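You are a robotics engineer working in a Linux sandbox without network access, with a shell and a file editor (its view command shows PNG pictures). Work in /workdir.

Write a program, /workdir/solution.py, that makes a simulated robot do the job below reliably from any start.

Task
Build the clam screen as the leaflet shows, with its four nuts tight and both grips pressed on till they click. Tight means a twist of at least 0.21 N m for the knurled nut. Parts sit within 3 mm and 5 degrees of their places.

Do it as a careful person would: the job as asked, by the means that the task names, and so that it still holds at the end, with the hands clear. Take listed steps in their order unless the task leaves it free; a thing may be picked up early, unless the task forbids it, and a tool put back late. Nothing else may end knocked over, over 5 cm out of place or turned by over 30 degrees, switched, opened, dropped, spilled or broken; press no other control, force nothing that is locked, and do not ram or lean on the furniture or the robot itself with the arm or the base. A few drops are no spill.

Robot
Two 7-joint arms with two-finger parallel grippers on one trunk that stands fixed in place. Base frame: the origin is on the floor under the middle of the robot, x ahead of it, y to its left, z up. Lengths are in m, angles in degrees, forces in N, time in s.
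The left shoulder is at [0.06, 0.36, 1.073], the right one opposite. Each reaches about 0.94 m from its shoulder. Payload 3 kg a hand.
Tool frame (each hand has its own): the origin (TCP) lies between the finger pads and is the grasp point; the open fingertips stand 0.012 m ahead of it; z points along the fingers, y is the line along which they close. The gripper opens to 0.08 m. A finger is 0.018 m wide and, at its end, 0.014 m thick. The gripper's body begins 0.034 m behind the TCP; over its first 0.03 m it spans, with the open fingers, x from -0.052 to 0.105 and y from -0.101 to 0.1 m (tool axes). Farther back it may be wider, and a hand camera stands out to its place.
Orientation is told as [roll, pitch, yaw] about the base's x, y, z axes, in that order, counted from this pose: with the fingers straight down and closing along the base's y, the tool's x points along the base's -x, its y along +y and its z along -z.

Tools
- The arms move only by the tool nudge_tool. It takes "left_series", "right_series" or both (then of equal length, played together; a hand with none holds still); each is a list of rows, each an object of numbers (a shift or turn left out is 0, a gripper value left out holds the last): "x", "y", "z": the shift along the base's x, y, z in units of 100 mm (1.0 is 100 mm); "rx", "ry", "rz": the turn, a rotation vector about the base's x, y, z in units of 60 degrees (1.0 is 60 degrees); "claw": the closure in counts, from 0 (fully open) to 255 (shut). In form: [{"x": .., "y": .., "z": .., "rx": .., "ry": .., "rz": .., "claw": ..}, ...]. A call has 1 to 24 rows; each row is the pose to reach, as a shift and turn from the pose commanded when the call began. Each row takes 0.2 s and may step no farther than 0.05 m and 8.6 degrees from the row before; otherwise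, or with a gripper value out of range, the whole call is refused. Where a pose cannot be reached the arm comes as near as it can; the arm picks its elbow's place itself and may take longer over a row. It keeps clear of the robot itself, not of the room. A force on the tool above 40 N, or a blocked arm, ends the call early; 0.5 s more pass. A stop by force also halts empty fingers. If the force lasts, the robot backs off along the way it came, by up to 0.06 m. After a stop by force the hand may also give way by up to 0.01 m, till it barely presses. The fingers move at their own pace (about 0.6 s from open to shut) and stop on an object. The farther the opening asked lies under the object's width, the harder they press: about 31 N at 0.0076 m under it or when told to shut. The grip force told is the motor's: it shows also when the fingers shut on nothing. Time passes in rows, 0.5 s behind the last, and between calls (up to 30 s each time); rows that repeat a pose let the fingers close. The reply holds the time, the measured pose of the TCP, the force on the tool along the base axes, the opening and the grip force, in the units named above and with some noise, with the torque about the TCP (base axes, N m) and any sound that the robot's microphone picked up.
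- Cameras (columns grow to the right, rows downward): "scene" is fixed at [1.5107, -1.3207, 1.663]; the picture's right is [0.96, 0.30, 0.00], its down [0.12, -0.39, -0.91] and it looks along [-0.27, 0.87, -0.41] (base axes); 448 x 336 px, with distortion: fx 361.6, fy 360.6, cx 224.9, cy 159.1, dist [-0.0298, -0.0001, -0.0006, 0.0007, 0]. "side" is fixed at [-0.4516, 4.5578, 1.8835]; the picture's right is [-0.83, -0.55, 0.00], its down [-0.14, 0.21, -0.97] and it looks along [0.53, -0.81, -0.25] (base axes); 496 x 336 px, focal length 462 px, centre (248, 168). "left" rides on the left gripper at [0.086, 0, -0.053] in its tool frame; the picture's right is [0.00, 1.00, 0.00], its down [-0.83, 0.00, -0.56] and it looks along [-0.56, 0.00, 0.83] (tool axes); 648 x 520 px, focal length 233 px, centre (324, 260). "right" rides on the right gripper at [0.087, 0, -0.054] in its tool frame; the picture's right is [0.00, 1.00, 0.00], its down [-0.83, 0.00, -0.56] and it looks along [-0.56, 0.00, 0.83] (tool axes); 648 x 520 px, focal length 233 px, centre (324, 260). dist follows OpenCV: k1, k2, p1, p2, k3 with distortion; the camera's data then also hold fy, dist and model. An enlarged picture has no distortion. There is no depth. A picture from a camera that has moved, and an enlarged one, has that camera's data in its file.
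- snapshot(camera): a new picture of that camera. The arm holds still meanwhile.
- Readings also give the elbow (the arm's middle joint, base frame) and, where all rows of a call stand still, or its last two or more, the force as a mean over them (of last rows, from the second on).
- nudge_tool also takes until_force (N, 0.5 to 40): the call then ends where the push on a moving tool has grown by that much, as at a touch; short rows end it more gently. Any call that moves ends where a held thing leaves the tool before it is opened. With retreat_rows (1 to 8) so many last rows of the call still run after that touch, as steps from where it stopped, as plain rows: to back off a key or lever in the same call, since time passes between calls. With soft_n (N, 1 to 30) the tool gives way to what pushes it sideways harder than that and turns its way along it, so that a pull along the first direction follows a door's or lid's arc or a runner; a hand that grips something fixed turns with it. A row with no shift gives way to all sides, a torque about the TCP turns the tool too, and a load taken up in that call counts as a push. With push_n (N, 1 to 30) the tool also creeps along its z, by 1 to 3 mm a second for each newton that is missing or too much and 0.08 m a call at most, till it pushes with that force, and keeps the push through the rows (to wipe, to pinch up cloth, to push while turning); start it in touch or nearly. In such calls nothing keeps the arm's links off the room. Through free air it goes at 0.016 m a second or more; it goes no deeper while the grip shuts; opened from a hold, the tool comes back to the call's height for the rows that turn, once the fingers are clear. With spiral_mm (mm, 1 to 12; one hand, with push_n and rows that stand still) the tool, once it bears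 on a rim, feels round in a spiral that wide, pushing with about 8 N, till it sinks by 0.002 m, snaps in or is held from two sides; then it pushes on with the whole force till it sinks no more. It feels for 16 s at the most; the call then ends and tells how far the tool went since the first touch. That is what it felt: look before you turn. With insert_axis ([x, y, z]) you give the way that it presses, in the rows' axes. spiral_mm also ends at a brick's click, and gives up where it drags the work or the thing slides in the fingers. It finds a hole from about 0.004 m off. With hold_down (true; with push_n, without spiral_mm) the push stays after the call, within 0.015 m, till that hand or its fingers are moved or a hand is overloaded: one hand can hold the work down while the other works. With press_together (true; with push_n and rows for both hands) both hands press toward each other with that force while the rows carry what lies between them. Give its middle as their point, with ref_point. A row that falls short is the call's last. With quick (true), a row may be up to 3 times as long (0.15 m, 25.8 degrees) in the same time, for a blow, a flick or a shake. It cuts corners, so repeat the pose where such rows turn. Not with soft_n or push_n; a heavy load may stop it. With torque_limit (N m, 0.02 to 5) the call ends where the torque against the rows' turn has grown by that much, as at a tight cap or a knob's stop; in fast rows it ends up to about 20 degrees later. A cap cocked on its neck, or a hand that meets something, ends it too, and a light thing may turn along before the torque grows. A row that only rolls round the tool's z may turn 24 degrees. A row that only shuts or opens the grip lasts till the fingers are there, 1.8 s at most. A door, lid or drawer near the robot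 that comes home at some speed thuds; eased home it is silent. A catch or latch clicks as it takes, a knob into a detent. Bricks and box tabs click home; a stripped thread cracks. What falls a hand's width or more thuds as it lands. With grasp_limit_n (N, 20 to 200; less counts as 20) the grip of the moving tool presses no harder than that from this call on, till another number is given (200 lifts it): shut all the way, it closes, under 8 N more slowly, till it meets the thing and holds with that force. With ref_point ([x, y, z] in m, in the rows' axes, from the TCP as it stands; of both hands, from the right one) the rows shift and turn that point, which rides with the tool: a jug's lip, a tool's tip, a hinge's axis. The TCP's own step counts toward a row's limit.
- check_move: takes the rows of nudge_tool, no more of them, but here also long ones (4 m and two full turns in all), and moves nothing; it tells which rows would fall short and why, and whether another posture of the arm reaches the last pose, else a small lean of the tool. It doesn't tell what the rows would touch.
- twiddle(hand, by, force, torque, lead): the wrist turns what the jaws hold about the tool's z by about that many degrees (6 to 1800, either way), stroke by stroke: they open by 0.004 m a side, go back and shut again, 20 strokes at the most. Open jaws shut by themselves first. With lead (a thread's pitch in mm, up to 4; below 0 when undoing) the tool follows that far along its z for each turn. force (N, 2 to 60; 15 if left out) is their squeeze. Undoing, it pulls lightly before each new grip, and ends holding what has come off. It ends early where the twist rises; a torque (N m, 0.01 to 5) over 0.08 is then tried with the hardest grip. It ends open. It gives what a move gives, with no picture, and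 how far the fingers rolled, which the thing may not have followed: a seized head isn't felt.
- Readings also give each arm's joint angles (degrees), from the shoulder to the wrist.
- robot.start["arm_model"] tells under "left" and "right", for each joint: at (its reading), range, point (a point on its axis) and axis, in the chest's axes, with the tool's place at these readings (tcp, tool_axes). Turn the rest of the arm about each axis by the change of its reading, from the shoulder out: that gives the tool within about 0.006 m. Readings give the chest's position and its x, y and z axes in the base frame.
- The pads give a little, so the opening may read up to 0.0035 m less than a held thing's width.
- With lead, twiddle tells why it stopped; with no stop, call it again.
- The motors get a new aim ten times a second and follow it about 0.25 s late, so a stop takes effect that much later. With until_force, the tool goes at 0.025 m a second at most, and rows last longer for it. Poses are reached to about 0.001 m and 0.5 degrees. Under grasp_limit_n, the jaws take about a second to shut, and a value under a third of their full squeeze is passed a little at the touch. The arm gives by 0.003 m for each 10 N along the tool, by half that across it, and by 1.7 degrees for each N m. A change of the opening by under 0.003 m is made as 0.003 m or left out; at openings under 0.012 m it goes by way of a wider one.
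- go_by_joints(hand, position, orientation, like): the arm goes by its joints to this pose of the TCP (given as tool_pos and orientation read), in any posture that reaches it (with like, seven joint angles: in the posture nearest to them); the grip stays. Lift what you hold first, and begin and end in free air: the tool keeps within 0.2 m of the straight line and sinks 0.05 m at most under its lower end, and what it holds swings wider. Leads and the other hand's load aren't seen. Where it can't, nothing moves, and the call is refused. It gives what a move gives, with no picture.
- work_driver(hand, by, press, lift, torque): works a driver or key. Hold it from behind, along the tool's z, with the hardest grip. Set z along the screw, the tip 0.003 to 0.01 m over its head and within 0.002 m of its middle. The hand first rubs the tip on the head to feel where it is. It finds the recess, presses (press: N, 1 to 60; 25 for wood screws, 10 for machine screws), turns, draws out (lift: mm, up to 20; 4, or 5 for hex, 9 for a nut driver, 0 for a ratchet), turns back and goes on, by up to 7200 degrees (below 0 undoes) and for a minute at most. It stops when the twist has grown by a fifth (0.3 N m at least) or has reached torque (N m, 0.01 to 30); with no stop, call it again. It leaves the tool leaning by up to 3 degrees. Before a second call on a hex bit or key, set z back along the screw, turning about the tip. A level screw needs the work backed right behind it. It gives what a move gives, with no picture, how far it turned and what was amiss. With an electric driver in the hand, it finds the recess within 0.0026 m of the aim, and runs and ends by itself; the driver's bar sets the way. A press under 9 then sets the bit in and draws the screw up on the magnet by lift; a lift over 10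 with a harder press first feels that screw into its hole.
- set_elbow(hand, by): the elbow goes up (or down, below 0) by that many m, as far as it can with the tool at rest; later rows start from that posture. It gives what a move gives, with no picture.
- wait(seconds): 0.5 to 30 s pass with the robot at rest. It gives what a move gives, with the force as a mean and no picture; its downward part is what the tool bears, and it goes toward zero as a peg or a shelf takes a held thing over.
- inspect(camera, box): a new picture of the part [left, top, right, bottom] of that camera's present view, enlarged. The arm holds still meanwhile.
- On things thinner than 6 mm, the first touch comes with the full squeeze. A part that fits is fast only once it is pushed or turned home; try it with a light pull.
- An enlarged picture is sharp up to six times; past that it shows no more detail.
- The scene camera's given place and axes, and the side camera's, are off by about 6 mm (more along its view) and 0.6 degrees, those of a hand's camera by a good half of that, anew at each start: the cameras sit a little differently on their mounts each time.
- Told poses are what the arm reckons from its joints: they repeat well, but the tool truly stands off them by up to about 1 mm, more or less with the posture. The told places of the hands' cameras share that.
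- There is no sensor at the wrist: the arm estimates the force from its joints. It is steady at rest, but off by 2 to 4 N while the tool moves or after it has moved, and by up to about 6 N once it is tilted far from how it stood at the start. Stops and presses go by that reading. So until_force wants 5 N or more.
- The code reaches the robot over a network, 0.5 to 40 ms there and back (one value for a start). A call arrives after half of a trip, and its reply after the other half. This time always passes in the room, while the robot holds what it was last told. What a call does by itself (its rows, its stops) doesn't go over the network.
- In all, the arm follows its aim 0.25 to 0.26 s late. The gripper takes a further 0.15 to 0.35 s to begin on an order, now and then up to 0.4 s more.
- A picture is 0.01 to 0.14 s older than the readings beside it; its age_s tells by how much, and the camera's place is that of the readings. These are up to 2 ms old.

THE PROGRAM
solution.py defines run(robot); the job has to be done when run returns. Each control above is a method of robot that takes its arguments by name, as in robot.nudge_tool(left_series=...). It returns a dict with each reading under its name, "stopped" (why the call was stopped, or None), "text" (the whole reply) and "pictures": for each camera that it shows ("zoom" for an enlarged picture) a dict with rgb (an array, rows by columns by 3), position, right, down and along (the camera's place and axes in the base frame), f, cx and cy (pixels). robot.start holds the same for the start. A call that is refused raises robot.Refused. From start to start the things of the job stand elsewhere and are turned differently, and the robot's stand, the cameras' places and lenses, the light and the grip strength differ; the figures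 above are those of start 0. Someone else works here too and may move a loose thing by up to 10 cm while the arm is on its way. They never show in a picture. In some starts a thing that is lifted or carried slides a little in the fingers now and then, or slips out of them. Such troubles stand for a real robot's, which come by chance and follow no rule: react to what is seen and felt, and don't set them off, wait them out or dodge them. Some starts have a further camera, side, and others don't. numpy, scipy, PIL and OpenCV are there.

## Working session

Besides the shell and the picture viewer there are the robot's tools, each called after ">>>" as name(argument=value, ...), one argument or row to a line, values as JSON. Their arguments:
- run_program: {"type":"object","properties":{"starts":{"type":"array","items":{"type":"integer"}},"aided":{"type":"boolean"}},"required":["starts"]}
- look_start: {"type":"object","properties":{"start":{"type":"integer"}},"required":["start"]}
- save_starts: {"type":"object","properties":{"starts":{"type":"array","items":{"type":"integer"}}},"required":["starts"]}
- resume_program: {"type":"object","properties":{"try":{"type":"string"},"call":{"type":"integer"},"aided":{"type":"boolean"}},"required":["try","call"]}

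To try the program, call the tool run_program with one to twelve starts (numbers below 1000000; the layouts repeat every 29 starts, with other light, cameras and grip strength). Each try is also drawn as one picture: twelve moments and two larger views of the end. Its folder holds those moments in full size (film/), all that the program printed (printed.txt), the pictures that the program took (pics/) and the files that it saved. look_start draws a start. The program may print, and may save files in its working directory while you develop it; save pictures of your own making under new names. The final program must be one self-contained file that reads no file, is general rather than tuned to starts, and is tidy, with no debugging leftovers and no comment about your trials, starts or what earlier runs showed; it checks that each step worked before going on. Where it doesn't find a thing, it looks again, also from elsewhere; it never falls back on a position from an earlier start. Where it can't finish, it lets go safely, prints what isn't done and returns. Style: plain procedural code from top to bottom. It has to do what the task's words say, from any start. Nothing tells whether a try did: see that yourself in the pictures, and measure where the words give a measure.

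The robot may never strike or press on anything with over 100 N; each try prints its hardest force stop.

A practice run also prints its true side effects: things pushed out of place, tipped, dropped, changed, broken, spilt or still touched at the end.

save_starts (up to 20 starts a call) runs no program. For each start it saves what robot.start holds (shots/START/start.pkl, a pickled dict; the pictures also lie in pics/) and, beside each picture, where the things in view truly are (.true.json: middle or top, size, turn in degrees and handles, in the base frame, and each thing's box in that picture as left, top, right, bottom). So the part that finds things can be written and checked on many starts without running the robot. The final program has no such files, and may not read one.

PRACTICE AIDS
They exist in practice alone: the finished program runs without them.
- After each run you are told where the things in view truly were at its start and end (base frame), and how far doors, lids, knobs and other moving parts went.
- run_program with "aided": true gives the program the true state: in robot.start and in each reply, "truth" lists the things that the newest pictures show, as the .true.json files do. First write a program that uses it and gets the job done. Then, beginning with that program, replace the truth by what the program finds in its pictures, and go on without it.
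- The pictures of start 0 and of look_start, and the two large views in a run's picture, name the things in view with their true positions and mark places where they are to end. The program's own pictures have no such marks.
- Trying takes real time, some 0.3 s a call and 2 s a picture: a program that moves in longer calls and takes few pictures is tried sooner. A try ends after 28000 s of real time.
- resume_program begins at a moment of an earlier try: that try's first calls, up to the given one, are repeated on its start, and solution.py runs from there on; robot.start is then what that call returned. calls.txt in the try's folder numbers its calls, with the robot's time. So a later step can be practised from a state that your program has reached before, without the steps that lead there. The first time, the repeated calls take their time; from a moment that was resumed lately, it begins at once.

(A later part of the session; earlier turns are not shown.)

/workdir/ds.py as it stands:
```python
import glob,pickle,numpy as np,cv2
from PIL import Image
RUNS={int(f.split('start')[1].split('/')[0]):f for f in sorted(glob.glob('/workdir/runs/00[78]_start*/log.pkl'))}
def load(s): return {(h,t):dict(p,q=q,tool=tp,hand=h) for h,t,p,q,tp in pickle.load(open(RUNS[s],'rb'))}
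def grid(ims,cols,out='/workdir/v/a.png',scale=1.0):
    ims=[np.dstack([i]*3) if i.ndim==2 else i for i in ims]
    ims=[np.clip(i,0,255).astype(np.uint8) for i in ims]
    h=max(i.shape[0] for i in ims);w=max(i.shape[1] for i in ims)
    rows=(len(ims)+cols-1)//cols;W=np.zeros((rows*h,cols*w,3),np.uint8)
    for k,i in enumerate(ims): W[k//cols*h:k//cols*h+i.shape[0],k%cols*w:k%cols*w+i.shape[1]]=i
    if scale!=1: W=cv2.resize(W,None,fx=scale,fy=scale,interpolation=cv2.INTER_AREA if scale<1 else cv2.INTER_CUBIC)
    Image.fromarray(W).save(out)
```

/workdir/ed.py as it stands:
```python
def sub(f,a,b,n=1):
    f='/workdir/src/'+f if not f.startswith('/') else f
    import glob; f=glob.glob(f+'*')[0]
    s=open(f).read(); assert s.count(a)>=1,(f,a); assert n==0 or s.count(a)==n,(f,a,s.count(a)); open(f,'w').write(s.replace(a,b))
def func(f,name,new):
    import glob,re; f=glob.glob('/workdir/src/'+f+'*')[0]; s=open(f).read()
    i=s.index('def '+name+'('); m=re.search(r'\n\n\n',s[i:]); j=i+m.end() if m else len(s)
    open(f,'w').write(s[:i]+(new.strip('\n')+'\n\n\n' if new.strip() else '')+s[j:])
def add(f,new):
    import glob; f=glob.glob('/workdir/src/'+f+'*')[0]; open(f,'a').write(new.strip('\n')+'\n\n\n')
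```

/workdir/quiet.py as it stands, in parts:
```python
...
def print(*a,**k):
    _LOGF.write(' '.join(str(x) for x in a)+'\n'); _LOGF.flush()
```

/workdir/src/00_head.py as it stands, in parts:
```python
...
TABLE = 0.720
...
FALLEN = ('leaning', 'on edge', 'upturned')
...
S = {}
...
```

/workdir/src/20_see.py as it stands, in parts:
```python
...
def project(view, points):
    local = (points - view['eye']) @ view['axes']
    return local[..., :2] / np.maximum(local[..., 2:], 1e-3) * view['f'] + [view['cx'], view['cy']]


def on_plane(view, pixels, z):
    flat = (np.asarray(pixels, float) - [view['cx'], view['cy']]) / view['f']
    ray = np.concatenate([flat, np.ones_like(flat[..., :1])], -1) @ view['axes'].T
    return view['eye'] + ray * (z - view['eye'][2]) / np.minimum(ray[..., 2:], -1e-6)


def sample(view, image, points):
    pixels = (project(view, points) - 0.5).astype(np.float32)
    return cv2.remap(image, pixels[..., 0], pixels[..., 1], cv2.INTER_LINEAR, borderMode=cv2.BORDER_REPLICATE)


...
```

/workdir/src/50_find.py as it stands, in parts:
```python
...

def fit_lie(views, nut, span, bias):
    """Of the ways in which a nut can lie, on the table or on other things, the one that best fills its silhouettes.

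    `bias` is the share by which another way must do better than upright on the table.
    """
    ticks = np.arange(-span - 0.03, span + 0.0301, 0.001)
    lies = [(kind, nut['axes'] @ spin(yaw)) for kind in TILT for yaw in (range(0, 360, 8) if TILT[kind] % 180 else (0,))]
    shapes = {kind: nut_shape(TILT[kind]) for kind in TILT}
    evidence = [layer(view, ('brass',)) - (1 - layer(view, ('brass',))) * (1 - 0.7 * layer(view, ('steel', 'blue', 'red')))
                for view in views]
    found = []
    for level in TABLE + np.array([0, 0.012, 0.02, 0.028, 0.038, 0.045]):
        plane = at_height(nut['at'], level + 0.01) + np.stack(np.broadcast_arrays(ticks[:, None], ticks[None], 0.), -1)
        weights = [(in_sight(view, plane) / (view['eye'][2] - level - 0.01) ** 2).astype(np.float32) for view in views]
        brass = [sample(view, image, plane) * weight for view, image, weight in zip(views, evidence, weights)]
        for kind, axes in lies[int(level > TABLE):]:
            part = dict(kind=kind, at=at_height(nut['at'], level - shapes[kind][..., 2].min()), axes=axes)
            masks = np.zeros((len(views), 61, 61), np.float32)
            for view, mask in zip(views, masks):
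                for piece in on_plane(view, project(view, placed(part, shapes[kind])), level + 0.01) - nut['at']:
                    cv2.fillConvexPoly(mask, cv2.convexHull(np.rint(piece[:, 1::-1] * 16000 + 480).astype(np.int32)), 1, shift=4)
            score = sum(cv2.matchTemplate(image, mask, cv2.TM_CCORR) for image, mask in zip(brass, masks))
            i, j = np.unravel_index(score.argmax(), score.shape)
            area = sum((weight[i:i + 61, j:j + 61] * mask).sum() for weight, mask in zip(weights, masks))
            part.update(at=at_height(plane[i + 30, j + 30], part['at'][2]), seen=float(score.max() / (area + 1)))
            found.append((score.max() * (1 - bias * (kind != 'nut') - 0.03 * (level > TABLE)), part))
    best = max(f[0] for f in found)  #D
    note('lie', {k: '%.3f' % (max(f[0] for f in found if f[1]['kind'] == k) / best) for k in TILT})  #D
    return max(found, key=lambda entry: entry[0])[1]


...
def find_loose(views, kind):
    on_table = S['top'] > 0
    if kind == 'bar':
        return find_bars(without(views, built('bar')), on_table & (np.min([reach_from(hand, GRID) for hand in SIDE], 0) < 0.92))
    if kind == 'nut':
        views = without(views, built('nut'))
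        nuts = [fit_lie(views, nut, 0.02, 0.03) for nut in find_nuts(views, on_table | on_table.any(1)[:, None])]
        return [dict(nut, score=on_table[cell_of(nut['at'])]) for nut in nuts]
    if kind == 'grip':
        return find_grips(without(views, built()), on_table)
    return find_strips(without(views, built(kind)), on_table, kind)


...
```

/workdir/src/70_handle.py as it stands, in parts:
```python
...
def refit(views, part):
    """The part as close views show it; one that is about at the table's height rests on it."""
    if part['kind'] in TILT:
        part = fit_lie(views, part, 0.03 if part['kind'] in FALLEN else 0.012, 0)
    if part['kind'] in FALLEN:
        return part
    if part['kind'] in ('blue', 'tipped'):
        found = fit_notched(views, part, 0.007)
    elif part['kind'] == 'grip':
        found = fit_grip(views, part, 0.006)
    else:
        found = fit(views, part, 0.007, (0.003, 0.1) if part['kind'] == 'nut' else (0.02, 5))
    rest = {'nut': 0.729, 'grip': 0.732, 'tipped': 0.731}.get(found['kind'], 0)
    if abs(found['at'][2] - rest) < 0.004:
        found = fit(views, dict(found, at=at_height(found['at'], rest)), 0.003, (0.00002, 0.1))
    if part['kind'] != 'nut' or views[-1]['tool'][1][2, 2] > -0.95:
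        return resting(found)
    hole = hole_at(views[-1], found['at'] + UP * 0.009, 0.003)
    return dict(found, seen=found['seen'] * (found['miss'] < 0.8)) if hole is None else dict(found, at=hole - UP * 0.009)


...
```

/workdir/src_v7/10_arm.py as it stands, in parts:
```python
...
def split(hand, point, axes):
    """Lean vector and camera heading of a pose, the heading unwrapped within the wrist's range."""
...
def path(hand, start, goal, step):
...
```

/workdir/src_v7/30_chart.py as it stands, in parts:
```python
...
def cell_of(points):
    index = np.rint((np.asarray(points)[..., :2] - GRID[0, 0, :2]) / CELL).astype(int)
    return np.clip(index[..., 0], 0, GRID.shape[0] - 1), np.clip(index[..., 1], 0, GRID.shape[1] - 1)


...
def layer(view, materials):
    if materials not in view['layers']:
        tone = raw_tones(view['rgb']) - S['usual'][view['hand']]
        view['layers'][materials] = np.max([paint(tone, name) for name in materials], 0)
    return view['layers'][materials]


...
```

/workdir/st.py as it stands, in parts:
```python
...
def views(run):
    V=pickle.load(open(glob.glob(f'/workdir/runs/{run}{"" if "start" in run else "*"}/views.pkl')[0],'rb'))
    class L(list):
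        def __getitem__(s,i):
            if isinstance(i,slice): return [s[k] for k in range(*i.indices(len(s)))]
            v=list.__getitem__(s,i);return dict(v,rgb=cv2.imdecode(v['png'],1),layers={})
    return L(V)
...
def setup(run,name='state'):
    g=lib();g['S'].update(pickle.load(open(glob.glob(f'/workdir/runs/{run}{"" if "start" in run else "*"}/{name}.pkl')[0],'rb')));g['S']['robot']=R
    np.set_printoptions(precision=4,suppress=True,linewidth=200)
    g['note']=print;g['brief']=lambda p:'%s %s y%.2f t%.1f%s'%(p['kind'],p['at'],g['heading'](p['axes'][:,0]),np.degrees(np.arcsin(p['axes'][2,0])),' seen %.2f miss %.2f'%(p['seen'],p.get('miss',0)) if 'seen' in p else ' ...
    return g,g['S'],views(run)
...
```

```bash
cd /workdir && cat src/80_build.py src/90_run.py; cat t43.py
```

```text
# ---------------------------------------------------------------- building

def make_seats():
    """The places of all parts in the order of the leaflet, in the frame's own axes."""
    seats = [make_part('blue', 0, v, 0.018, 0) for v in (-0.085, 0.085)]
    seats += [make_part('bar', 0.033 * i, 0, 0.022, 90) for i in range(-3, 4)]
    seats += [make_part('red', 0, v, 0.0305, 0) for v in (-0.085, 0.085)]
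    seats += [make_part('nut', u, v, 0.044, 0) for u, v, _, _ in STUDS]
    seats += [dict(kind='grip', at=np.array([u, v, 0.040]), axes=turn([0, math.pi / 2, 0])) for u, v, _, _ in PEGS]
    return [dict(seat, filled=False, fast=seat['kind'] not in ('nut', 'grip')) for seat in seats]


def seat_goal(seat, yaw, rise=0.):
    """The seat in the room, with its part turned and raised."""
    goal = on_frame(seat)
    return dict(goal, at=goal['at'] + UP * rise, axes=spin(yaw) @ goal['axes'], yaw=yaw)


def urgency(part):
    """1 for a loose part that lies on the frame, -1 for one that lies under another part, else 0."""
    ground = footprint(part, -0.002)
    if any((ground & footprint(other, -0.002)).any() for other in S['loose'] if other['at'][2] > part['at'][2]):
        return -1
    return int((ground & footprint(S['frame'], 0)).any())


def plan_part(seat):
    """The most urgent and easiest (cost, hold, goal, hand, part) for filling a seat."""
    kind = seat['kind']
    goals = [seat_goal(seat, yaw, 0.008 * (kind == 'grip')) for yaw in range(0, 360, 20 if kind in ('nut', 'grip') else 180)]
    plans = [(np.inf, None, None, None, None)]
    for part in loose(kind):
        top = heights(things(but=part))
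        for hand in SIDE:
            if reach_from(hand, part['at']) < 0.95:
                cost, hold, goal = best_way(hand, ways_to_take(hand, part, True)[:24 if kind == 'nut' else 200], goals, top)
                plans.append((cost - 20 * urgency(part), hold, goal, hand, part))
    return min(plans, key=lambda plan: plan[0])


def sight_held(hand, view):
    """Notes where a held strip or nut really sits in the fingers, and masks the held part in the view."""
    check_hold(hand)
    hold, (point, axes) = S['hold'][hand], view['tool']
    if hold['kind'] in ('blue', 'red'):
        part = fit([view], carried(hand), 0.008, (0.01, 6), strip_rims(hold['kind']), 0.003)
        note('held', brief(part), 'shift', ((part['at'] - carried(hand)['at']) @ axes * 1000).round(2), Rotation.from_matrix(axes.T @ part['axes'] @ carried(hand)['axes'].T @ axes).as_rotvec(degrees=True).round(2))  #D
        if part['seen'] > 0.45 and np.linalg.norm((point - part['at']) @ part['axes'] - hold['tcp']) < 0.0055:
            S['hold'][hand] = dict(hold, at=(part['at'] - point) @ axes, axes=axes.T @ part['axes'])
    elif hold['kind'] == 'nut':
        depths = np.arange(0, 0.03, 0.0005)
        probes = point + np.array([[(0.0125, y, z) for z in depths] for y in (-0.0055, 0.0055)]) @ axes.T
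        middle = depths[(sample(view, layer(view, ('brass',)), probes).max(0) > 0.5).argmin()] - 0.0035
        note('nut depth %.1f' % (middle * 1000))  #D
        if middle > hold['at'][2] + 0.0025:
            S['hold'][hand] = dict(hold, at=at_height(hold['at'], middle))
    note('carried', hold['kind'], errors(carried(hand)), 'w', reading(hand, 'gripper_width'), reading(hand, 'grasp_force'))  #D
    view['hidden'] = [corners(carried(hand))]


def sight_frame(views):
    before = make_frame(place_of(S['frame']))
    frame = fit(views, before, 0.005, (0.00002, 0.01), frame_rims(), 0.0015)
    note('frame', brief(frame), errors(frame))  #D
    if frame['seen'] < 0.35 or apart(frame, before) > 0.008:
        raise Trouble('the frame is not where it was seen')
    S['frame'] = frame


def hover(hand, goal):
    """Goes to the pose over the frame that goal() gives, measuring the frame and any held part on the way."""
    point, axes = goal()
    strip = bool(S['hold'][hand]) and S['hold'][hand]['kind'] in ('blue', 'red')
    back = at_height(axes[:, 0] * 0.04 * strip - axes[:, 2] * 0.05, 0.02)
    sides = sorted([unit(at_height(axes[:, 1], 0)) * sign * 0.045 for sign in (1, -1)],
                   key=lambda side: np.linalg.norm(point + side - S['frame']['at']))
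    offsets = [back + side for side in sides] + [UP * 0.02 + side for side in sides] + [UP * 0.02]
    within = postures(hand, [(point + offset, axes) for offset in offsets])[1] > 4
    views = []
    for offset in (offsets[within.argmax() if within.any() else -1], 0):
        point, axes = goal()
        travel(hand, point + offset, axes)
        views.append(dict(look(hand), hidden=[]))
        if S['hold'][hand]:
            sight_held(hand, views[-1])
        views[-1]['hidden'] += [corners(on_frame(seat)) for seat in built('nut', 'grip')]
    sight_frame(views)
    move(hand, *goal())


def circle_down(hand, point, axes, depth, radius):
    """Sinks in small circles, a strip swinging its far end too, so that the held part finds its post or notch."""
    hold = S['hold'][hand]
    strip = hold['kind'] in ('blue', 'red')
    pivot = axes @ max(placed(hold, [(0.135, 0, 0), (-0.135, 0, 0)]), key=lambda hole: hole[0]) * strip
    poses = []
    for i in range(1, 25):
        swing = spin(0.55 * math.sin(i * math.pi / 6) * strip)
        poses.append((point + pivot - swing @ pivot + towards(45 * i) * radius - UP * depth * i / 24, swing @ axes))
    return play({hand: poses}, until_force=13)['stopped']


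def put_in(hand, seat, yaw):
    """Lowers the held part into its seat, a nut as far as its thread and a grip part of the way, and lets go."""
    def pose_over(rise):
        return tool_pose(seat_goal(seat, yaw, rise), S['hold'][hand])

    # Heights over the seat: where the part meets its stud, notch or peg, how far it is lowered, and how far it must get.
    entry, end, enough = {'blue': (0.039, -0.001, 0.003), 'red': (0.023, -0.001, 0.003), 'bar': (0.010, 0, 0.0045),
                          'nut': (0.014, 0.004, 0.0095), 'grip': (0.023, 0.008, 0.013)}[seat['kind']]
    clear = 0.795 - corners(on_frame(seat))[:, 2].min()
    S['tried'].append((hand, *pose_over(0)))
    for radius in (0.0008, 0.0013, 0.0018):
        hover(hand, lambda: pose_over(clear))
        if not advance(hand, *pose_over(entry + 0.001), step=0.005, until_force=12):
            show(hand, 'entry')  #D
            circle_down(hand, *pose_over(entry + 0.001), 0.007, radius)
            note('felt %.1f' % ((pose(hand)[0][2] - pose_over(0)[0][2]) * 1000), reading(hand, 'contact_force'), bool(S['reading']['stopped']))  #D
            advance(hand, *pose_over(end), step=0.003, until_force=8)
        note('down %.1f' % ((pose(hand)[0][2] - pose_over(0)[0][2]) * 1000), reading(hand, 'contact_force'), bool(S['reading']['stopped']))  #D
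        check_hold(hand)
        if pose(hand)[0][2] - pose_over(0)[0][2] < enough:
            break
        move(hand, at_height(pose(hand)[0], pose_over(clear + 0.02)[0][2]), step=0.005)
    else:
        raise Trouble('a %s does not go into its seat' % NAME[seat['kind']])
    seat['filled'] = True
    S['tried'] = []
    if seat['kind'] == 'nut':
        set_jaws(hand, 0.042)
        S['hold'][hand] = None
        screw_down(hand, seat)
    elif seat['kind'] == 'grip':
        let_go(hand, 0.02)
    else:
        let_go(hand, 0.007)
        seat['filled'] = is_seated([look(hand)], seat)
        if not seat['filled']:
            raise Trouble('a %s is not seen in its seat' % NAME[seat['kind']])


def draw_rack(hand):
    """Where bars lie beyond reach, draws their rack a little nearer by the bar just gripped; tells whether it did."""
    start = carried(hand)['at']
    others = [reach_from(hand, bar['at']) for bar in loose('bar') if np.linalg.norm(bar['at'] - start) < 0.3]
    if len(others) < 2 or max(others) < 0.852 or S['drawn']:
        return False
    S['drawn'] = True
    shift = towards(bearing(hand, start)) * -min(max(others) - 0.83, 0.042)
    move(hand, S['aim'][hand][0] + shift, step=0.003, until_force=20)
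    show(hand, 'drawn')  #D
    S['origin'][hand] = carried(hand)
    move(hand, S['aim'][hand][0] + towards(bearing(hand, start)) * 0.001)
    return True


def fill(seat):
    """Brings a part to its seat or, where none can be brought as things lie, makes that possible."""
    _, hold, goal, hand, part = plan_part(seat)
    kind = seat['kind']
    if hand:
        note('plan', _, hand, brief(part), brief(goal), np.degrees(split(hand, *tool_pose(part, hold))[0]).round())  #D
        if take(hand, part, hold):
            drawn = kind == 'bar' and draw_rack(hand)
            lift(hand)
            put_in(hand, seat, goal['yaw'])
            if drawn:
                take_stock(survey_views())
    elif not loose(kind):
        raise Trouble('a %s is not in sight' % NAME[kind])
    elif not bring_frame():
        users = sorted(SIDE, key=lambda hand: reach_from(hand, on_frame(seat)['at']))
        parts = sorted(loose(kind), key=lambda part: reach_from(users[0], part['at'])) if kind in ('nut', 'grip') else []
        if not any(shift_part(part, users, footprint(S['frame'], 0.03)) for part in parts):
            raise Trouble('the hands cannot get at a %s' % NAME[kind])


def right_nut(nut):
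    """Takes a fallen nut one step nearer to standing upright or, seeing no way to, looks at it more closely."""
    hands = sorted(SIDE, key=lambda hand: reach_from(hand, nut['at']))
    if not shift_part(nut, hands, footprint(S['frame'], 0.03)):
        axes = tool(bearing(hands[0], nut['at']) + 30 * SIDE[hands[0]], 25)
        nut.update(refit(close_views(hands[0], nut, nut['at'], axes), nut))


# ---------------------------------------------------------------- making fast

def reach_for(seat, rise, width):
    """Brings the handier hand, pointing down, over a nut or grip on the frame; returns the hand."""
    point = on_frame(seat)['at'] + UP * rise
    top = heights(S['loose'] + [S['frame']] + [on_frame(other) for other in built() if other is not seat])
    options = []
    for hand in SIDE:
        poses = [(point, tool(bearing(hand, point) + side * SIDE[hand])) for side in range(45, 240, 15)]
        costs = strain(hand, poses, top, width) + reach_from(hand, point)
        options += [(cost, hand, axes) for cost, (_, axes) in zip(costs, poses)]
    cost, hand, axes = min(options, key=lambda option: option[0])
    if not np.isfinite(cost):
        raise Trouble('the hands cannot get at a %s on the frame' % NAME[seat['kind']])
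    travel(hand, point + UP * 0.07, axes, width)
    S['tried'].append((hand, point, axes))
    hover(hand, lambda: (on_frame(seat)['at'] + UP * (rise + 0.05), axes))
    return hand


def screw_down(hand, seat):
    """Runs down and tightens the nut between the open fingers, keeping their tips well above the clamp strip."""
    level = on_frame(seat)['at'][2]
    for _ in range(7):
        move(hand, at_height(S['aim'][hand][0], level + 0.011), step=0.005)
        snug = act('twiddle', hand=hand, by=1800, lead=1.0, torque=TIGHT)['stopped']
        S['aim'][hand] = pose(hand)
        show(hand, 'twiddle')  #D
        if reading(hand, 'gripper_width') < 0.03:
            raise Trouble('a nut is not between the fingers')
        unwind(hand)
        if snug and tighten(hand, at_height(S['aim'][hand][0], level + 0.008)):
            seat['fast'] = True
            move(hand, S['aim'][hand][0] + UP * 0.04, step=0.02)
            return
    raise Trouble('a nut does not get tight')


def tighten(hand, point):
    """Turns a snug nut on with the hardest grip till the pads slip; tells whether the twist is then a tight nut's."""
    start = tool(bearing(hand, point) + 135 * SIDE[hand] + 30)
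    felt = []
    for limit in [{}] * 4 + [dict(torque_limit=TIGHT)] * 3:
        move(hand, point, start, 0.042)
        if abs(set_jaws(hand, 0) - SIZE['nut'][0]) > 0.004:
            raise Trouble('a nut is not between the fingers')
        force = reading(hand, 'grasp_force')  #D
        felt.append(bool(play({hand: [(point, spin(-8 * i) @ start) for i in range(1, 7)]}, **limit)['stopped']))
        set_jaws(hand, 0.042)
    look(hand); note('twists', force, felt, [t['yaw'] for t in _T['truth'] if t['name'] == 'knurled nut' and np.linalg.norm(t['centre'] - point) < 0.02])  #D
    return sum(felt[4:]) >= 2


def press_home(seat):
    """Presses the grip that stands on its peg with the fingertips till it clicks."""
    hand = reach_for(seat, 0.045, 0)
    head = on_frame(seat)['at'] + UP * 0.044
    move(hand, head + UP * 0.028, step=0.01, until_force=12)
    touched = advance(hand, head - UP * 0.006, step=0.003, until_force=6)
    note('touch %.1f' % ((pose(hand)[0][2] - head[2]) * 1000), touched, S['sounds'][-60:])  #D
    seat['filled'] = bool(touched)
    for push in (24, 30, 30) if touched else ():
        play({hand: [S['aim'][hand]] * 12}, push_n=push)
        note('pressed %.1f' % ((pose(hand)[0][2] - head[2]) * 1000), reading(hand, 'contact_force'))  #D
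        seat['fast'] = S['sounds'].count('snap') > sum(other['fast'] for other in built('grip'))
        if seat['fast']:
            break
    move(hand, head + UP * 0.04, step=0.02)
    settle(hand)
    if not seat['fast']:
        raise Trouble('a grip does not click home')


def fasten(seat):
    if seat['kind'] == 'grip':
        press_home(seat)
    else:
        hand = reach_for(seat, 0.011, 0.042)
        move(hand, on_frame(seat)['at'] + UP * 0.011, step=0.005, until_force=9)
        screw_down(hand, seat)


# ---------------------------------------------------------------- the job

def get_ready(shift):
    """Raises the hands, learns the table and calibrates the hands' cameras."""
    together({hand: home(hand) for hand in SIDE}, 0.045, 0.08)
    views = survey_views(shift)
    for view in views[::2]:
        learn_table(view)
    S['top'] = table_top(views)
    marks = [at_height(nut['at'], 0.738) for nut in find_nuts(views, S['top'] > 0) if nut['seen'] > 0.3]
    if not marks:
        raise Trouble('no nut is in sight')
    for hand in reversed(SIDE):
        calibrate(hand, np.array(marks))
    views = [mounted(view) for view in views]
    S['top'] = table_top(views)
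    take_stock(views)


def put_back(hand):
    """Sets what the hand holds down where it came from or, if it cannot get there, gently on what lies below."""
    try:
        carry(hand, S['origin'][hand])
    except Trouble:
        if reading(hand, 'gripper_width') > 0.002:
            if not S['top'][cell_of(carried(hand)['at'])]:
                raise
            with contextlib.suppress(Trouble):
                advance(hand, at_height(pose(hand)[0], TABLE), step=0.004, until_force=7)
    let_go(hand, 0.012)


def free_hands():
    """Puts back what a hand still holds, and takes the hands out of the work."""
    for hand in SIDE:
        S['aim'][hand] = pose(hand)
    act('wait', seconds=1)
    for hand in SIDE:
        if S['hold'][hand] and reading(hand, 'gripper_width') > 0.002:
            put_back(hand)
        S['hold'][hand] = None
        if pose(hand)[0][2] < 0.82:
            let_go(hand, 0.007)
        unwind(hand)
    for hand in SIDE:
        park(hand)


def build():
    """Takes the leaflet's next step until none is left."""
    idle = 0
    while next_seat():
        seat, count = next_seat(), len(built())
        if seat['filled']:
            fasten(seat)
            continue
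        if not built():
            bring_frame()
        if loose('tipped') and 1 not in map(urgency, loose('blue')):
            stand_up(loose('tipped')[0])
        elif loose(*FALLEN):
            right_nut(loose(*FALLEN)[0])
        else:
            fill(seat)
        idle = idle + 1 if len(built()) == count else 0
        if idle > 8:
            raise Trouble('the work does not advance')
        if not idle and len(built(seat['kind'])) == NEEDED[seat['kind']]: checkpoint(seat['kind'])  #D


def run(robot):
    S.update(robot=robot, reading=robot.start, sounds='', usual={}, seats=make_seats(), loose=[], tried=[], origin={},
             ground=np.full(GRID.shape[:2], TABLE), mount={hand: np.zeros(6) for hand in SIDE},
             sag=dict.fromkeys(SIDE, 0.), hold=dict.fromkeys(SIDE), drawn=False)
    S['aim'] = {hand: pose(hand) for hand in SIDE}
    work()  #D
def work():  #D
    robot = S['robot']  #D
    setbacks = []
    while next_seat() and setbacks.count(len(built())) < 6:
        shift = (0, -0.03, -0.055, 0.03)[len(setbacks) % 4]
        try:
            if 'frame' in S:
                free_hands()
                take_stock(survey_views(shift))
            else:
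                get_ready(shift)
            checkpoint('stock%d' % len(setbacks))  #D
            build()
        except (Trouble, robot.Refused) as trouble:
            note('TROUBLE', trouble, where())  #D
            print('Looking again:', str(trouble).split(';')[0])
            setbacks.append(len(built()))
    for _ in range(3):
        try:
            free_hands()
            break
        except (Trouble, robot.Refused) as trouble:
            print('The hands are not clear yet:', trouble)
    left = [NAME[seat['kind']] for seat in S['seats'] if not (seat['filled'] and seat['fast'])]
    print('Not in place or not fast: %s.' % ', '.join(left) if left else 'The screen is built.')


from st import *
import re
def feat(g,vs,p):
    out=[]
    for v in vs:
        pts=g['placed'](p,np.array([[(0.033*i+d,0,0.008) for d in np.linspace(-0.012,0.012,25)] for i in range(-3,4)]))
        ok=g['in_sight'](v,pts).all(1)
        if ok.sum()<2: continue
        pr=np.log(g['sample'](v,v['rgb'][...,2],pts)[ok]+4.)
        out.append(np.median(np.median(pr,1)-np.percentile(pr,10,axis=1)))
    return np.round(out,2)
for run in sorted(glob.glob('runs/036*')):
    run=run[5:]; g,S,V=setup(run); g['note']=lambda *a:0
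    for m in re.finditer(r'\[(\d+) c\d+ \d+s\] take \w+ .*-> blue \[([^\]]*)\] y(\S+) t(\S+) seen (\S+) .* (t\d+|X) hold',open('runs/%s/log.txt'%run).read()):
        p=g['make_part']('blue',*map(float,m[2].split()),float(m[3])); p['axes']=p['axes']@g['turn']([0,-np.radians(float(m[4])),0]); n=int(m[1])
        print(run,n,m[6],m[5],feat(g,V[n-3:n],p))
```

```bash
cd /workdir && rm -rf src_v8 && cp -r src src_v8 && cat t40.py st.py off.py && python3 - <<'P'
from ed import *
sub('50',"""def fit_lie(views, nut, span, bias):
    \"\"\"Of the ways in which a nut can lie, on the table or on other things, the one that best fills its silhouettes.

    `bias` is the share by which another way must do better than upright on the table.
    \"\"\"
""","""def brass_marks(view, plane):
    \"\"\"1 where the view shows brass at the points, -1 where it doesn't, and between where another part may cover it.\"\"\"
    brass, cover = (sample(view, layer(view, materials), plane) for materials in (('brass',), ('steel', 'blue', 'red')))
    cover *= S['top'][cell_of(on_plane(view, project(view, plane), TABLE))] > 0
    return brass - (1 - brass) * (1 - 0.7 * cover)


def fit_lie(views, nut, span):
    \"\"\"Of the ways in which a nut can lie, on the table or on other things, the one that best fills its silhouettes.\"\"\"
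""")
sub('50',"""    evidence = [layer(view, ('brass',)) - (1 - layer(view, ('brass',))) * (1 - 0.7 * layer(view, ('steel', 'blue', 'red')))
                for view in views]
""","")
sub('50',"brass = [sample(view, image, plane) * weight for view, image, weight in zip(views, evidence, weights)]","brass = [brass_marks(view, plane) * weight for view, weight in zip(views, weights)]")
sub('50',"(1 - bias * (kind != 'nut') - 0.03 * (level > TABLE))","(1 - 0.025 * (kind != 'nut') - 0.03 * (level > TABLE))")
sub('50',"fit_lie(views, nut, 0.02, 0.03)","fit_lie(views, nut, 0.02)")
sub('70',"fit_lie(views, part, 0.03 if part['kind'] in FALLEN else 0.012, 0)","fit_lie(views, part, 0.03 if part['kind'] in FALLEN else 0.012)")
P
ls runs | tail -30
```

```text
from st import *
import sys,re,time
def quiet(run,name):
    g=lib();g['S'].update(pickle.load(open(f'/workdir/runs/{run}/{name}.pkl','rb')));g['S']['robot']=R
    np.set_printoptions(precision=3,suppress=True,linewidth=200)
    g['note']=lambda *a:0; return g,g['S']
for run in sys.argv[1:]:
    m=list(re.finditer(r'CHECKPOINT (stock\d+)',open('runs/%s/log.txt'%run).read()))
    for mm in m[-3:-1]:
        g,S=quiet(run,mm[1]); t=time.time()
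        c,h,goal,hand,part=g['plan_part'](g['next_seat']())
        print(run,mm[1],'%.1f'%c,hand,h and (h['kind'],h['tcp'],h['opening']),[(p['kind'],g['urgency'](p)) for p in S['loose'] if g['urgency'](p)],'%.1fs'%(time.time()-t))
import pickle,glob,numpy as np,cv2,os
from ds import grid
def lib():
    g={}
    exec(''.join(open(f).read() for f in sorted(glob.glob('/workdir/src/*.py'))),g); return g
def state(run):
    return pickle.load(open(glob.glob(f'/workdir/runs/{run}{"" if "start" in run else "*"}/state.pkl')[0],'rb'))
def rect(g,v,origin,ex,ey,nx,ny,res,tick=0.005):
    a=(np.arange(nx)-nx/2+.5)*res;b=(np.arange(ny)-ny/2+.5)*res
    P=np.array(origin)+a[None,:,None]*np.array(ex)-b[:,None,None]*np.array(ey)
    im=g['sample'](v,v['rgb'],P).copy()
    im=np.clip(255*(im/255.)**0.8,0,255).astype(np.uint8)
    for i in range(-100,101):
        for j in range(-100,101):
            x=int(nx/2+i*tick/res);y=int(ny/2-j*tick/res)
            if 0<=x<nx and 0<=y<ny: im[y,x]=(0,255,0);
            if i==0 and j==0: cv2.drawMarker(im,(x,y),(255,0,0),cv2.MARKER_CROSS,9)
    return im
def views(run):
    V=pickle.load(open(glob.glob(f'/workdir/runs/{run}{"" if "start" in run else "*"}/views.pkl')[0],'rb'))
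    class L(list):
        def __getitem__(s,i):
            if isinstance(i,slice): return [s[k] for k in range(*i.indices(len(s)))]
            v=list.__getitem__(s,i);return dict(v,rgb=cv2.imdecode(v['png'],1),layers={})
    return L(V)
class R: start=pickle.load(open('/workdir/shots/0/start.pkl','rb'))
def setup(run,name='state'):
    g=lib();g['S'].update(pickle.load(open(glob.glob(f'/workdir/runs/{run}{"" if "start" in run else "*"}/{name}.pkl')[0],'rb')));g['S']['robot']=R
    np.set_printoptions(precision=4,suppress=True,linewidth=200)
    g['note']=print;g['brief']=lambda p:'%s %s y%.2f t%.1f%s'%(p['kind'],p['at'],g['heading'](p['axes'][:,0]),np.degrees(np.arcsin(p['axes'][2,0])),' seen %.2f miss %.2f'%(p['seen'],p.get('miss',0)) if 'seen' in p else '')
    return g,g['S'],views(run)
def overlay(g,v,part,rims=None,span=0.0015,z=2,im=None):
    im=cv2.resize(v['rgb'],None,fx=z,fy=z,interpolation=cv2.INTER_CUBIC) if im is None else im
    for rim,m in rims or [(g['rim_of'](part['kind']),(g['MATERIAL'][part['kind']],))]:
        l,e,n,gr,mass=g['edge_marks'](v,g['layer'](v,m),part,rim,span)
        for a,b,c in zip(g['project'](v,g['placed'](part,l))*z,g['project'](v,e)*z,mass):
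            cv2.circle(im,tuple(int(x) for x in a),3,(0,255,0),1)
            if c>0.3: cv2.circle(im,tuple(int(x) for x in b),1,(255,255,0),-1)
    return im
def inhand(g,v,hold):
    p,a=v['tool'];return dict(hold,at=p+a@hold['at'],axes=a@hold['axes'])
from st import *
import json
def load(run,names):
    g=lib(); S=g['S']; np.set_printoptions(precision=3,suppress=True,linewidth=200)
    g['note']=lambda *a:0; g['brief']=lambda p:''; g['errors']=lambda p:''
    S.update(robot=R,usual={},seats=g['make_seats'](),loose=[],tried=[],ground=np.full(g['GRID'].shape[:2],0.72))
    return g,S,[pic(g,run,n) for n in names]
def pic(g,run,n):
    f=glob.glob(f'/workdir/runs/{run}/pics/{n}_*.png')[0]; j=json.load(open(f[:-3]+'json'))
    ax=np.array([j['right'],j['down'],j['along']]).T; ta=ax@g['CAMERA'].T; eye=np.array(j['position'])
    return dict(rgb=cv2.imread(f)[...,::-1].copy(),f=j['f'],cx=j['cx'],cy=j['cy'],eye=eye,axes=ax,tool=(eye-ta@g['EYE'],ta),width=0.08,layers={},hand=f.split('_')[-1][:-4])
def names(run): return sorted({os.path.basename(f)[:-4] for f in glob.glob(f'/workdir/runs/{run}/pics/*.png')},key=lambda n:int(n.split('_')[0]))
032_start23
033_start14
033_start16
033_start21
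034_start157
034_start203
034_start32
034_start95
035_start581
035_start585
035_start587
035_start591
035_start593
035_start595
035_start597
035_start598
035_start600
035_start601
035_start602
035_start603
036_start1
036_start11
036_start18
036_start20
036_start21
036_start23
036_start581
036_start604
036_start605
036_start606
```

```bash
cd /workdir && cat dev.py e5.py e7.py; cat nl.py | head -40; cat lg.py sg.sh; python3 t40.py 036_start21
```

```text
import pickle,sys,traceback
_LOGF=open('log.txt','w'); _VIEWS=[]; _T={'truth':[],'n':0}
np.set_printoptions(precision=4,suppress=True,linewidth=250)
_NAME={'leaning':'knurled nut','on edge':'knurled nut','upturned':'knurled nut','tipped':'notched strip','frame':'screen frame','blue':'notched strip','red':'clamp strip','bar':'screen bar','nut':'knurled nut','grip':'hand grip'}
def note(*a):
    _LOGF.write('[%d c%d %.0fs] '%(len(_VIEWS),_T['n'],S['reading']['time_s'])+' '.join('%.4g'%x if isinstance(x,float) else str(x) for x in a)+'\n'); _LOGF.flush()
def watch(name,r):
    _T['n']+=1
    if name=='snapshot': _T['truth']=r.get('truth') or []
    for l in r['text'].splitlines():
        if l.startswith('heard') or 'left the' in l or 'slip' in l: note('!!',name,l[:200])
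def where():
    return ' < '.join(f.name for f in traceback.extract_tb(sys.exc_info()[2])[:0:-1])
def errors(p):
    c=[t for t in _T['truth'] if t['name']==_NAME[p['kind']]]
    if not c: return '-'
    t=min(c,key=lambda t:np.linalg.norm(t['centre']-p['at']));e=(np.array(t['centre'])-p['at'])*1000
    if p['kind']=='frame': e[2]=0
    if np.abs(e).max()>40: return 'X'
    dy=wrap(t['yaw']+(90 if p['kind']=='bar' else 0)-heading(p['axes'][:,0]),180)
    return 'E%.0f,%.0f,%.0f'%tuple(e)+('' if p['kind']=='nut' else ' y%.0f'%dy)+' t%d'%t['tilt']
def extra(r):
    std=('time_s','left_','right_','chest','left joints','right joints','truth','stopped')
    return ' | '.join(l for l in r['text'].split('\n') if not l.startswith(std))[:260]
def show(h,tag=''):
    r=S['reading']; d=(pose(h)[0]-S['aim'][h][0])*1000
    note(tag,h[0],pose(h)[0],'off',d.round(1),'F',r[h+'_contact_force'],'T',r[h+'_wrist_torque'],'w',r[h+'_gripper_width'],r[h+'_grasp_force'],(r['stopped'] or '')[:90],extra(r))
def brief(p):
    return '%s %s y%.2f t%.1f%s'%(p['kind'],p['at'],heading(p['axes'][:,0]),np.degrees(np.arcsin(np.clip(p['axes'][2,0],-1,1))),' seen %.2f miss %.2f'%(p['seen'],p.get('miss',0)) if 'seen' in p else '')+(' other %.2f'%p['other'] if 'other' in p else '')
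def keep(v):
    v={k:x for k,x in v.items() if k not in('layers','rgb')}|{'png':cv2.imencode('.png',v['rgb'],[cv2.IMWRITE_PNG_COMPRESSION,1])[1],'truth':_T['truth'],'held':S['hold'][v['hand']],'frame':S.get('frame'),'filled':[s['filled'] for s in S['seats']]}
    _VIEWS.append(v)
def dump(name='state'):
    pickle.dump({k:v for k,v in S.items() if k!='robot'},open(name+'.pkl','wb'))
def checkpoint(name):
    note('CHECKPOINT',name); dump(name)
def restore(robot,path):
    S.update(pickle.load(open(path,'rb'))); S['robot']=robot; S['reading']=robot.start if 'left_tool_pos' in robot.start else S['reading']
def guarded(f):
    def run(robot):
        try: f(robot)
        except Exception: note(traceback.format_exc()); print(traceback.format_exc()[-300:])
        finally: note('END'); dump(); pickle.dump(_VIEWS,open('views.pkl','wb'))
    return run
def print(*a):
    if not str(a[0]).startswith('Looking'): sys.stdout.write(' '.join(map(str,a))[:int(400 if 'Error' in str(a[0]) else 60)]+'\n')
run=guarded(run)
_lift=lift; _N={}; _R=[]
def lift(hand):
    _lift(hand)
    if not _R: _R.append(np.random.default_rng(int(abs(S['frame']['at'][1])*1e6)))
    r=_R[0]; k=S['hold'][hand]['kind']
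    if k in ('blue','bar','red') or k=='grip' and len(built('nut'))==4:
        n=_N[k]=_N.get(k,0)+1
        if k+'*' not in _N: _N[k+'*']={'blue':[r.integers(1,3)],'bar':[r.integers(1,8)],'red':[r.integers(1,3)],'grip':[1,3]}[k]
        if n in _N[k+'*']:
            p,a=S['aim'][hand]; d=unit(at_height(S['frame']['at']-p,0))*r.uniform(0,0.13)
            q=at_height(p,p[2]+r.uniform(0.03,0.075))
            move(hand,q); note('!! DROP',k,np.linalg.norm(d).round(2))
            if np.linalg.norm(d)>0.04: advance(hand,q+d*0.6,step=0.03)
            advance(hand,q+d,width=0.06,step=0.015)
            set_jaws(hand,0.06); set_jaws(hand,0)
            raise Trouble('dropped')
def screw_down(hand,seat):
    seat['fast']=True; move(hand,S['aim'][hand][0]+UP*0.04,step=0.02)
run=guarded(run)
import sys,re,glob
for f in sorted(glob.glob('/workdir/runs/%s*/log.txt'%sys.argv[1])):
    out=[];on=False
    for l in open(f):
        m=re.match(r'\[(\d+) c(\d+) (\d+)s\] (.*)',l)
        if not m:
            if 'Error' in l: out.append(l.strip())
            continue
        v,c,t,x=m.groups();w=x.split()
        ks=re.findall(r'(nut|leaning|on edge|upturned) \[\s*(\S+)\s+(\S+)\s+([\d.]+)\s*\] y(-?\d+)(?:\S* t\S+ seen (\S+))?',x)
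        sh=lambda k:'%s(%.0f,%.0f%s)'%(k[0][:2],float(k[1])*1000,float(k[2])*1000,',z%.0f'%(float(k[3])*1000) if float(k[3])>0.737 else '')
        if w[0]=='LOOSE': on=True; out.append('\n  @'+v+' '+' '.join(map(sh,ks))+':')
        elif w[0]=='TROUBLE': out.append('<<%s@%s>>'%(x[8:60],v))
        elif not on: continue
        elif w[0]=='shift': out.append('|%s%.0f>%s'%(w[1][0],float(w[2]),sh(ks[0])[2:]+w[-1][:2]))
        elif w[0]=='take': out.append('%s%s'%(sh(ks[1]),ks[1][5]))
        elif w[0]=='set': out.append('SET')
        elif w[0]=='final': out.append('F:'+ks[0][0][:2]+(w[-1] if w[-1]!='X' else ''))
        elif w[0]=='!!': out.append('!'+x[14:50])
    print(f.split('/')[3],' '.join(out))
import sys,re,glob
def story(f,limit=900):
    out=[];kind=''
    for l in open(f):
        m=re.match(r'\[(\d+) c(\d+) (\d+)s\] (.*)',l)
        if not m: 
            if 'Error' in l: out.append('EXC:'+l.strip()[:80])
            continue
        v,c,t,x=m.groups();w=x.split()
        if w[0]=='plan': out.append('|%s%s@%s'%(w[2][0].upper(),w[3][:2],v))
        elif w[0]=='shift': out.append('|sh@'+v)
        elif w[0]=='down': out.append('' if abs(float(w[1]))<3 else w[1])
        elif w[0]=='standup': out.append('|UP@'+v)
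        elif w[0]=='drag': out.append('|DRAG')
        elif w[0]=='drawn': out.append('drawn')
        elif w[0]=='twiddle': out.append('tw')
        elif w[0]=='twists': out.append('T')
        elif w[0] in('touch','pressed'): out.append(w[0][0]+w[1])
        elif w[0]=='TROUBLE': out.append('<<%s@%s c%s>>'%(' '.join(w[1:])[:44],v,c))
        elif w[0]=='!!': out.append('!'+' '.join(w[2:]).replace('stopped in row','')[:38]+'!')
        elif w[0]=='END': out.append('END %ss'%t)
    return ' '.join(out)[:limit]
if __name__=='__main__':
    lim=int(sys.argv[2]) if len(sys.argv)>2 else 900
    for f in sorted(glob.glob('/workdir/runs/%s*/log.txt'%sys.argv[1]),key=lambda f:int(f.split('start')[1].split('/')[0])):
        print(f.split('start')[1].split('/')[0],story(f,lim))
#!/bin/bash
# sg.sh run from to [width]: log lines between two view counts
awk -v a=$2 -v b=$3 '{n=substr($1,2)+0; if($1~/^\[/ && n>=a && n<=b && $4!="CHECKPOINT") print}' /workdir/runs/$1/log.txt | sed 's/ s\]/]/; s/head pan.*//; s/  */ /g' | cut -c1-${4:-230}
036_start21 stock4 inf None None [] 0.6s
036_start21 stock5 inf None None [] 0.6s
```

```bash
cd /workdir && cat > t44.py <<'P'
from st import *
import re,sys
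from multiprocessing import Pool
def one(run):
    out=[]
    try: g,S,V=setup(run)
    except Exception as e: return []
    notes=[]; g['note']=lambda *a:notes.append(a)
    for m in re.finditer(r'\[(\d+) c\d+ \d+s\] take \w+ (nut|leaning|on edge|upturned) \[([^\]]*)\] y(\S+) .*-> (nut|leaning|on edge|upturned) \[([^\]]*)\] y(\S+) t(\S+) seen (\S+) .* (t\d+|X|-) hold',open('runs/%s/log.txt'%run).read()):
        n=int(m[1]); p=g['make_part'](m[2],*map(float,m[3].split()),float(m[4]))
        vs=V[n-(3 if m[2]!='nut' else 2):n]
        vs=[v for v in vs if v['hand']==vs[-1]['hand'] and np.linalg.norm(v['tool'][0]-p['at'])<0.25]
        f=g['fit_lie'](vs,p,0.03 if m[2]!='nut' else 0.012)
        out.append((run,n,m[10],m[5],f['kind'],notes[-1][1]))
    return out
runs=[r[5:] for p in sys.argv[1:] for r in sorted(glob.glob('runs/%s*'%p)) if os.path.exists(r+'/views.pkl')]
with Pool(4) as P: res=[x for o in P.map(one,runs) for x in o]
cls=lambda t: '?' if t[0]!='t' else min({'nut':0,'leaning':41,'on edge':90,'upturned':180}.items(),key=lambda k:abs(k[1]-int(t[1:])))[0]
from collections import Counter
print(Counter((cls(r[2]),r[3],r[4]) for r in res))
for r in res:
    if r[3]!=r[4] or cls(r[2]) not in ('?',r[4]): print(r)
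P
nproc; ls runs | cut -c1-3 | sort | uniq -c | tr '\n' ' '; time python3 t44.py 036 031 030 029
```

```text
2
      1 003       1 004       1 005       1 006      10 007       8 008       1 009       1 010       1 011       1 012       1 013       1 014       1 015       1 016      12 017       1 018       1 019       1 020       1 021      12 022       1 023       2 024      12 025       4 026       6 027      12 028       1 029       1 030      12 031      10 032       3 033       4 034      12 035      10 036 Counter({('nut', 'nut', 'nut'): 40, ('?', 'nut', 'nut'): 32, ('nut', 'on edge', 'nut'): 5})
('036_start604', 132, 't0', 'on edge', 'nut', {'nut': '1.000', 'leaning': '0.963', 'on edge': '0.981', 'upturned': '0.939'})
('036_start604', 137, 't0', 'on edge', 'nut', {'nut': '1.000', 'leaning': '0.965', 'on edge': '0.983', 'upturned': '0.954'})
('036_start604', 142, 't0', 'on edge', 'nut', {'nut': '1.000', 'leaning': '0.964', 'on edge': '0.980', 'upturned': '0.942'})
('036_start604', 147, 't0', 'on edge', 'nut', {'nut': '1.000', 'leaning': '0.962', 'on edge': '0.977', 'upturned': '0.946'})
('036_start604', 150, 't0', 'on edge', 'nut', {'nut': '1.000', 'leaning': '0.959', 'on edge': '0.979', 'upturned': '0.896'})
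real	0m35.366s
user	0m57.211s
sys	0m1.756s
```

```bash
cd /workdir && time python3 t44.py 022 023 024 025 026 027 028 032 033 034 2>&1 | tail -30
```

```text
Counter({('?', 'nut', 'nut'): 30, ('nut', 'nut', 'nut'): 29, ('?', 'on edge', 'on edge'): 15, ('?', 'upturned', 'upturned'): 12, ('on edge', 'on edge', 'on edge'): 7, ('upturned', 'upturned', 'upturned'): 2, ('upturned', 'leaning', 'upturned'): 2, ('nut', 'upturned', 'nut'): 1})
('027_start25', 28, 't0', 'upturned', 'nut', {'nut': '1.000', 'leaning': '0.954', 'on edge': '0.943', 'upturned': '0.977'})
('027_start25', 45, 't180', 'leaning', 'upturned', {'nut': '0.936', 'leaning': '0.935', 'on edge': '0.902', 'upturned': '1.000'})
('027_start25', 55, 't180', 'leaning', 'upturned', {'nut': '0.914', 'leaning': '0.931', 'on edge': '0.887', 'upturned': '1.000'})
real	0m49.617s
user	1m36.309s
sys	0m0.930s
```

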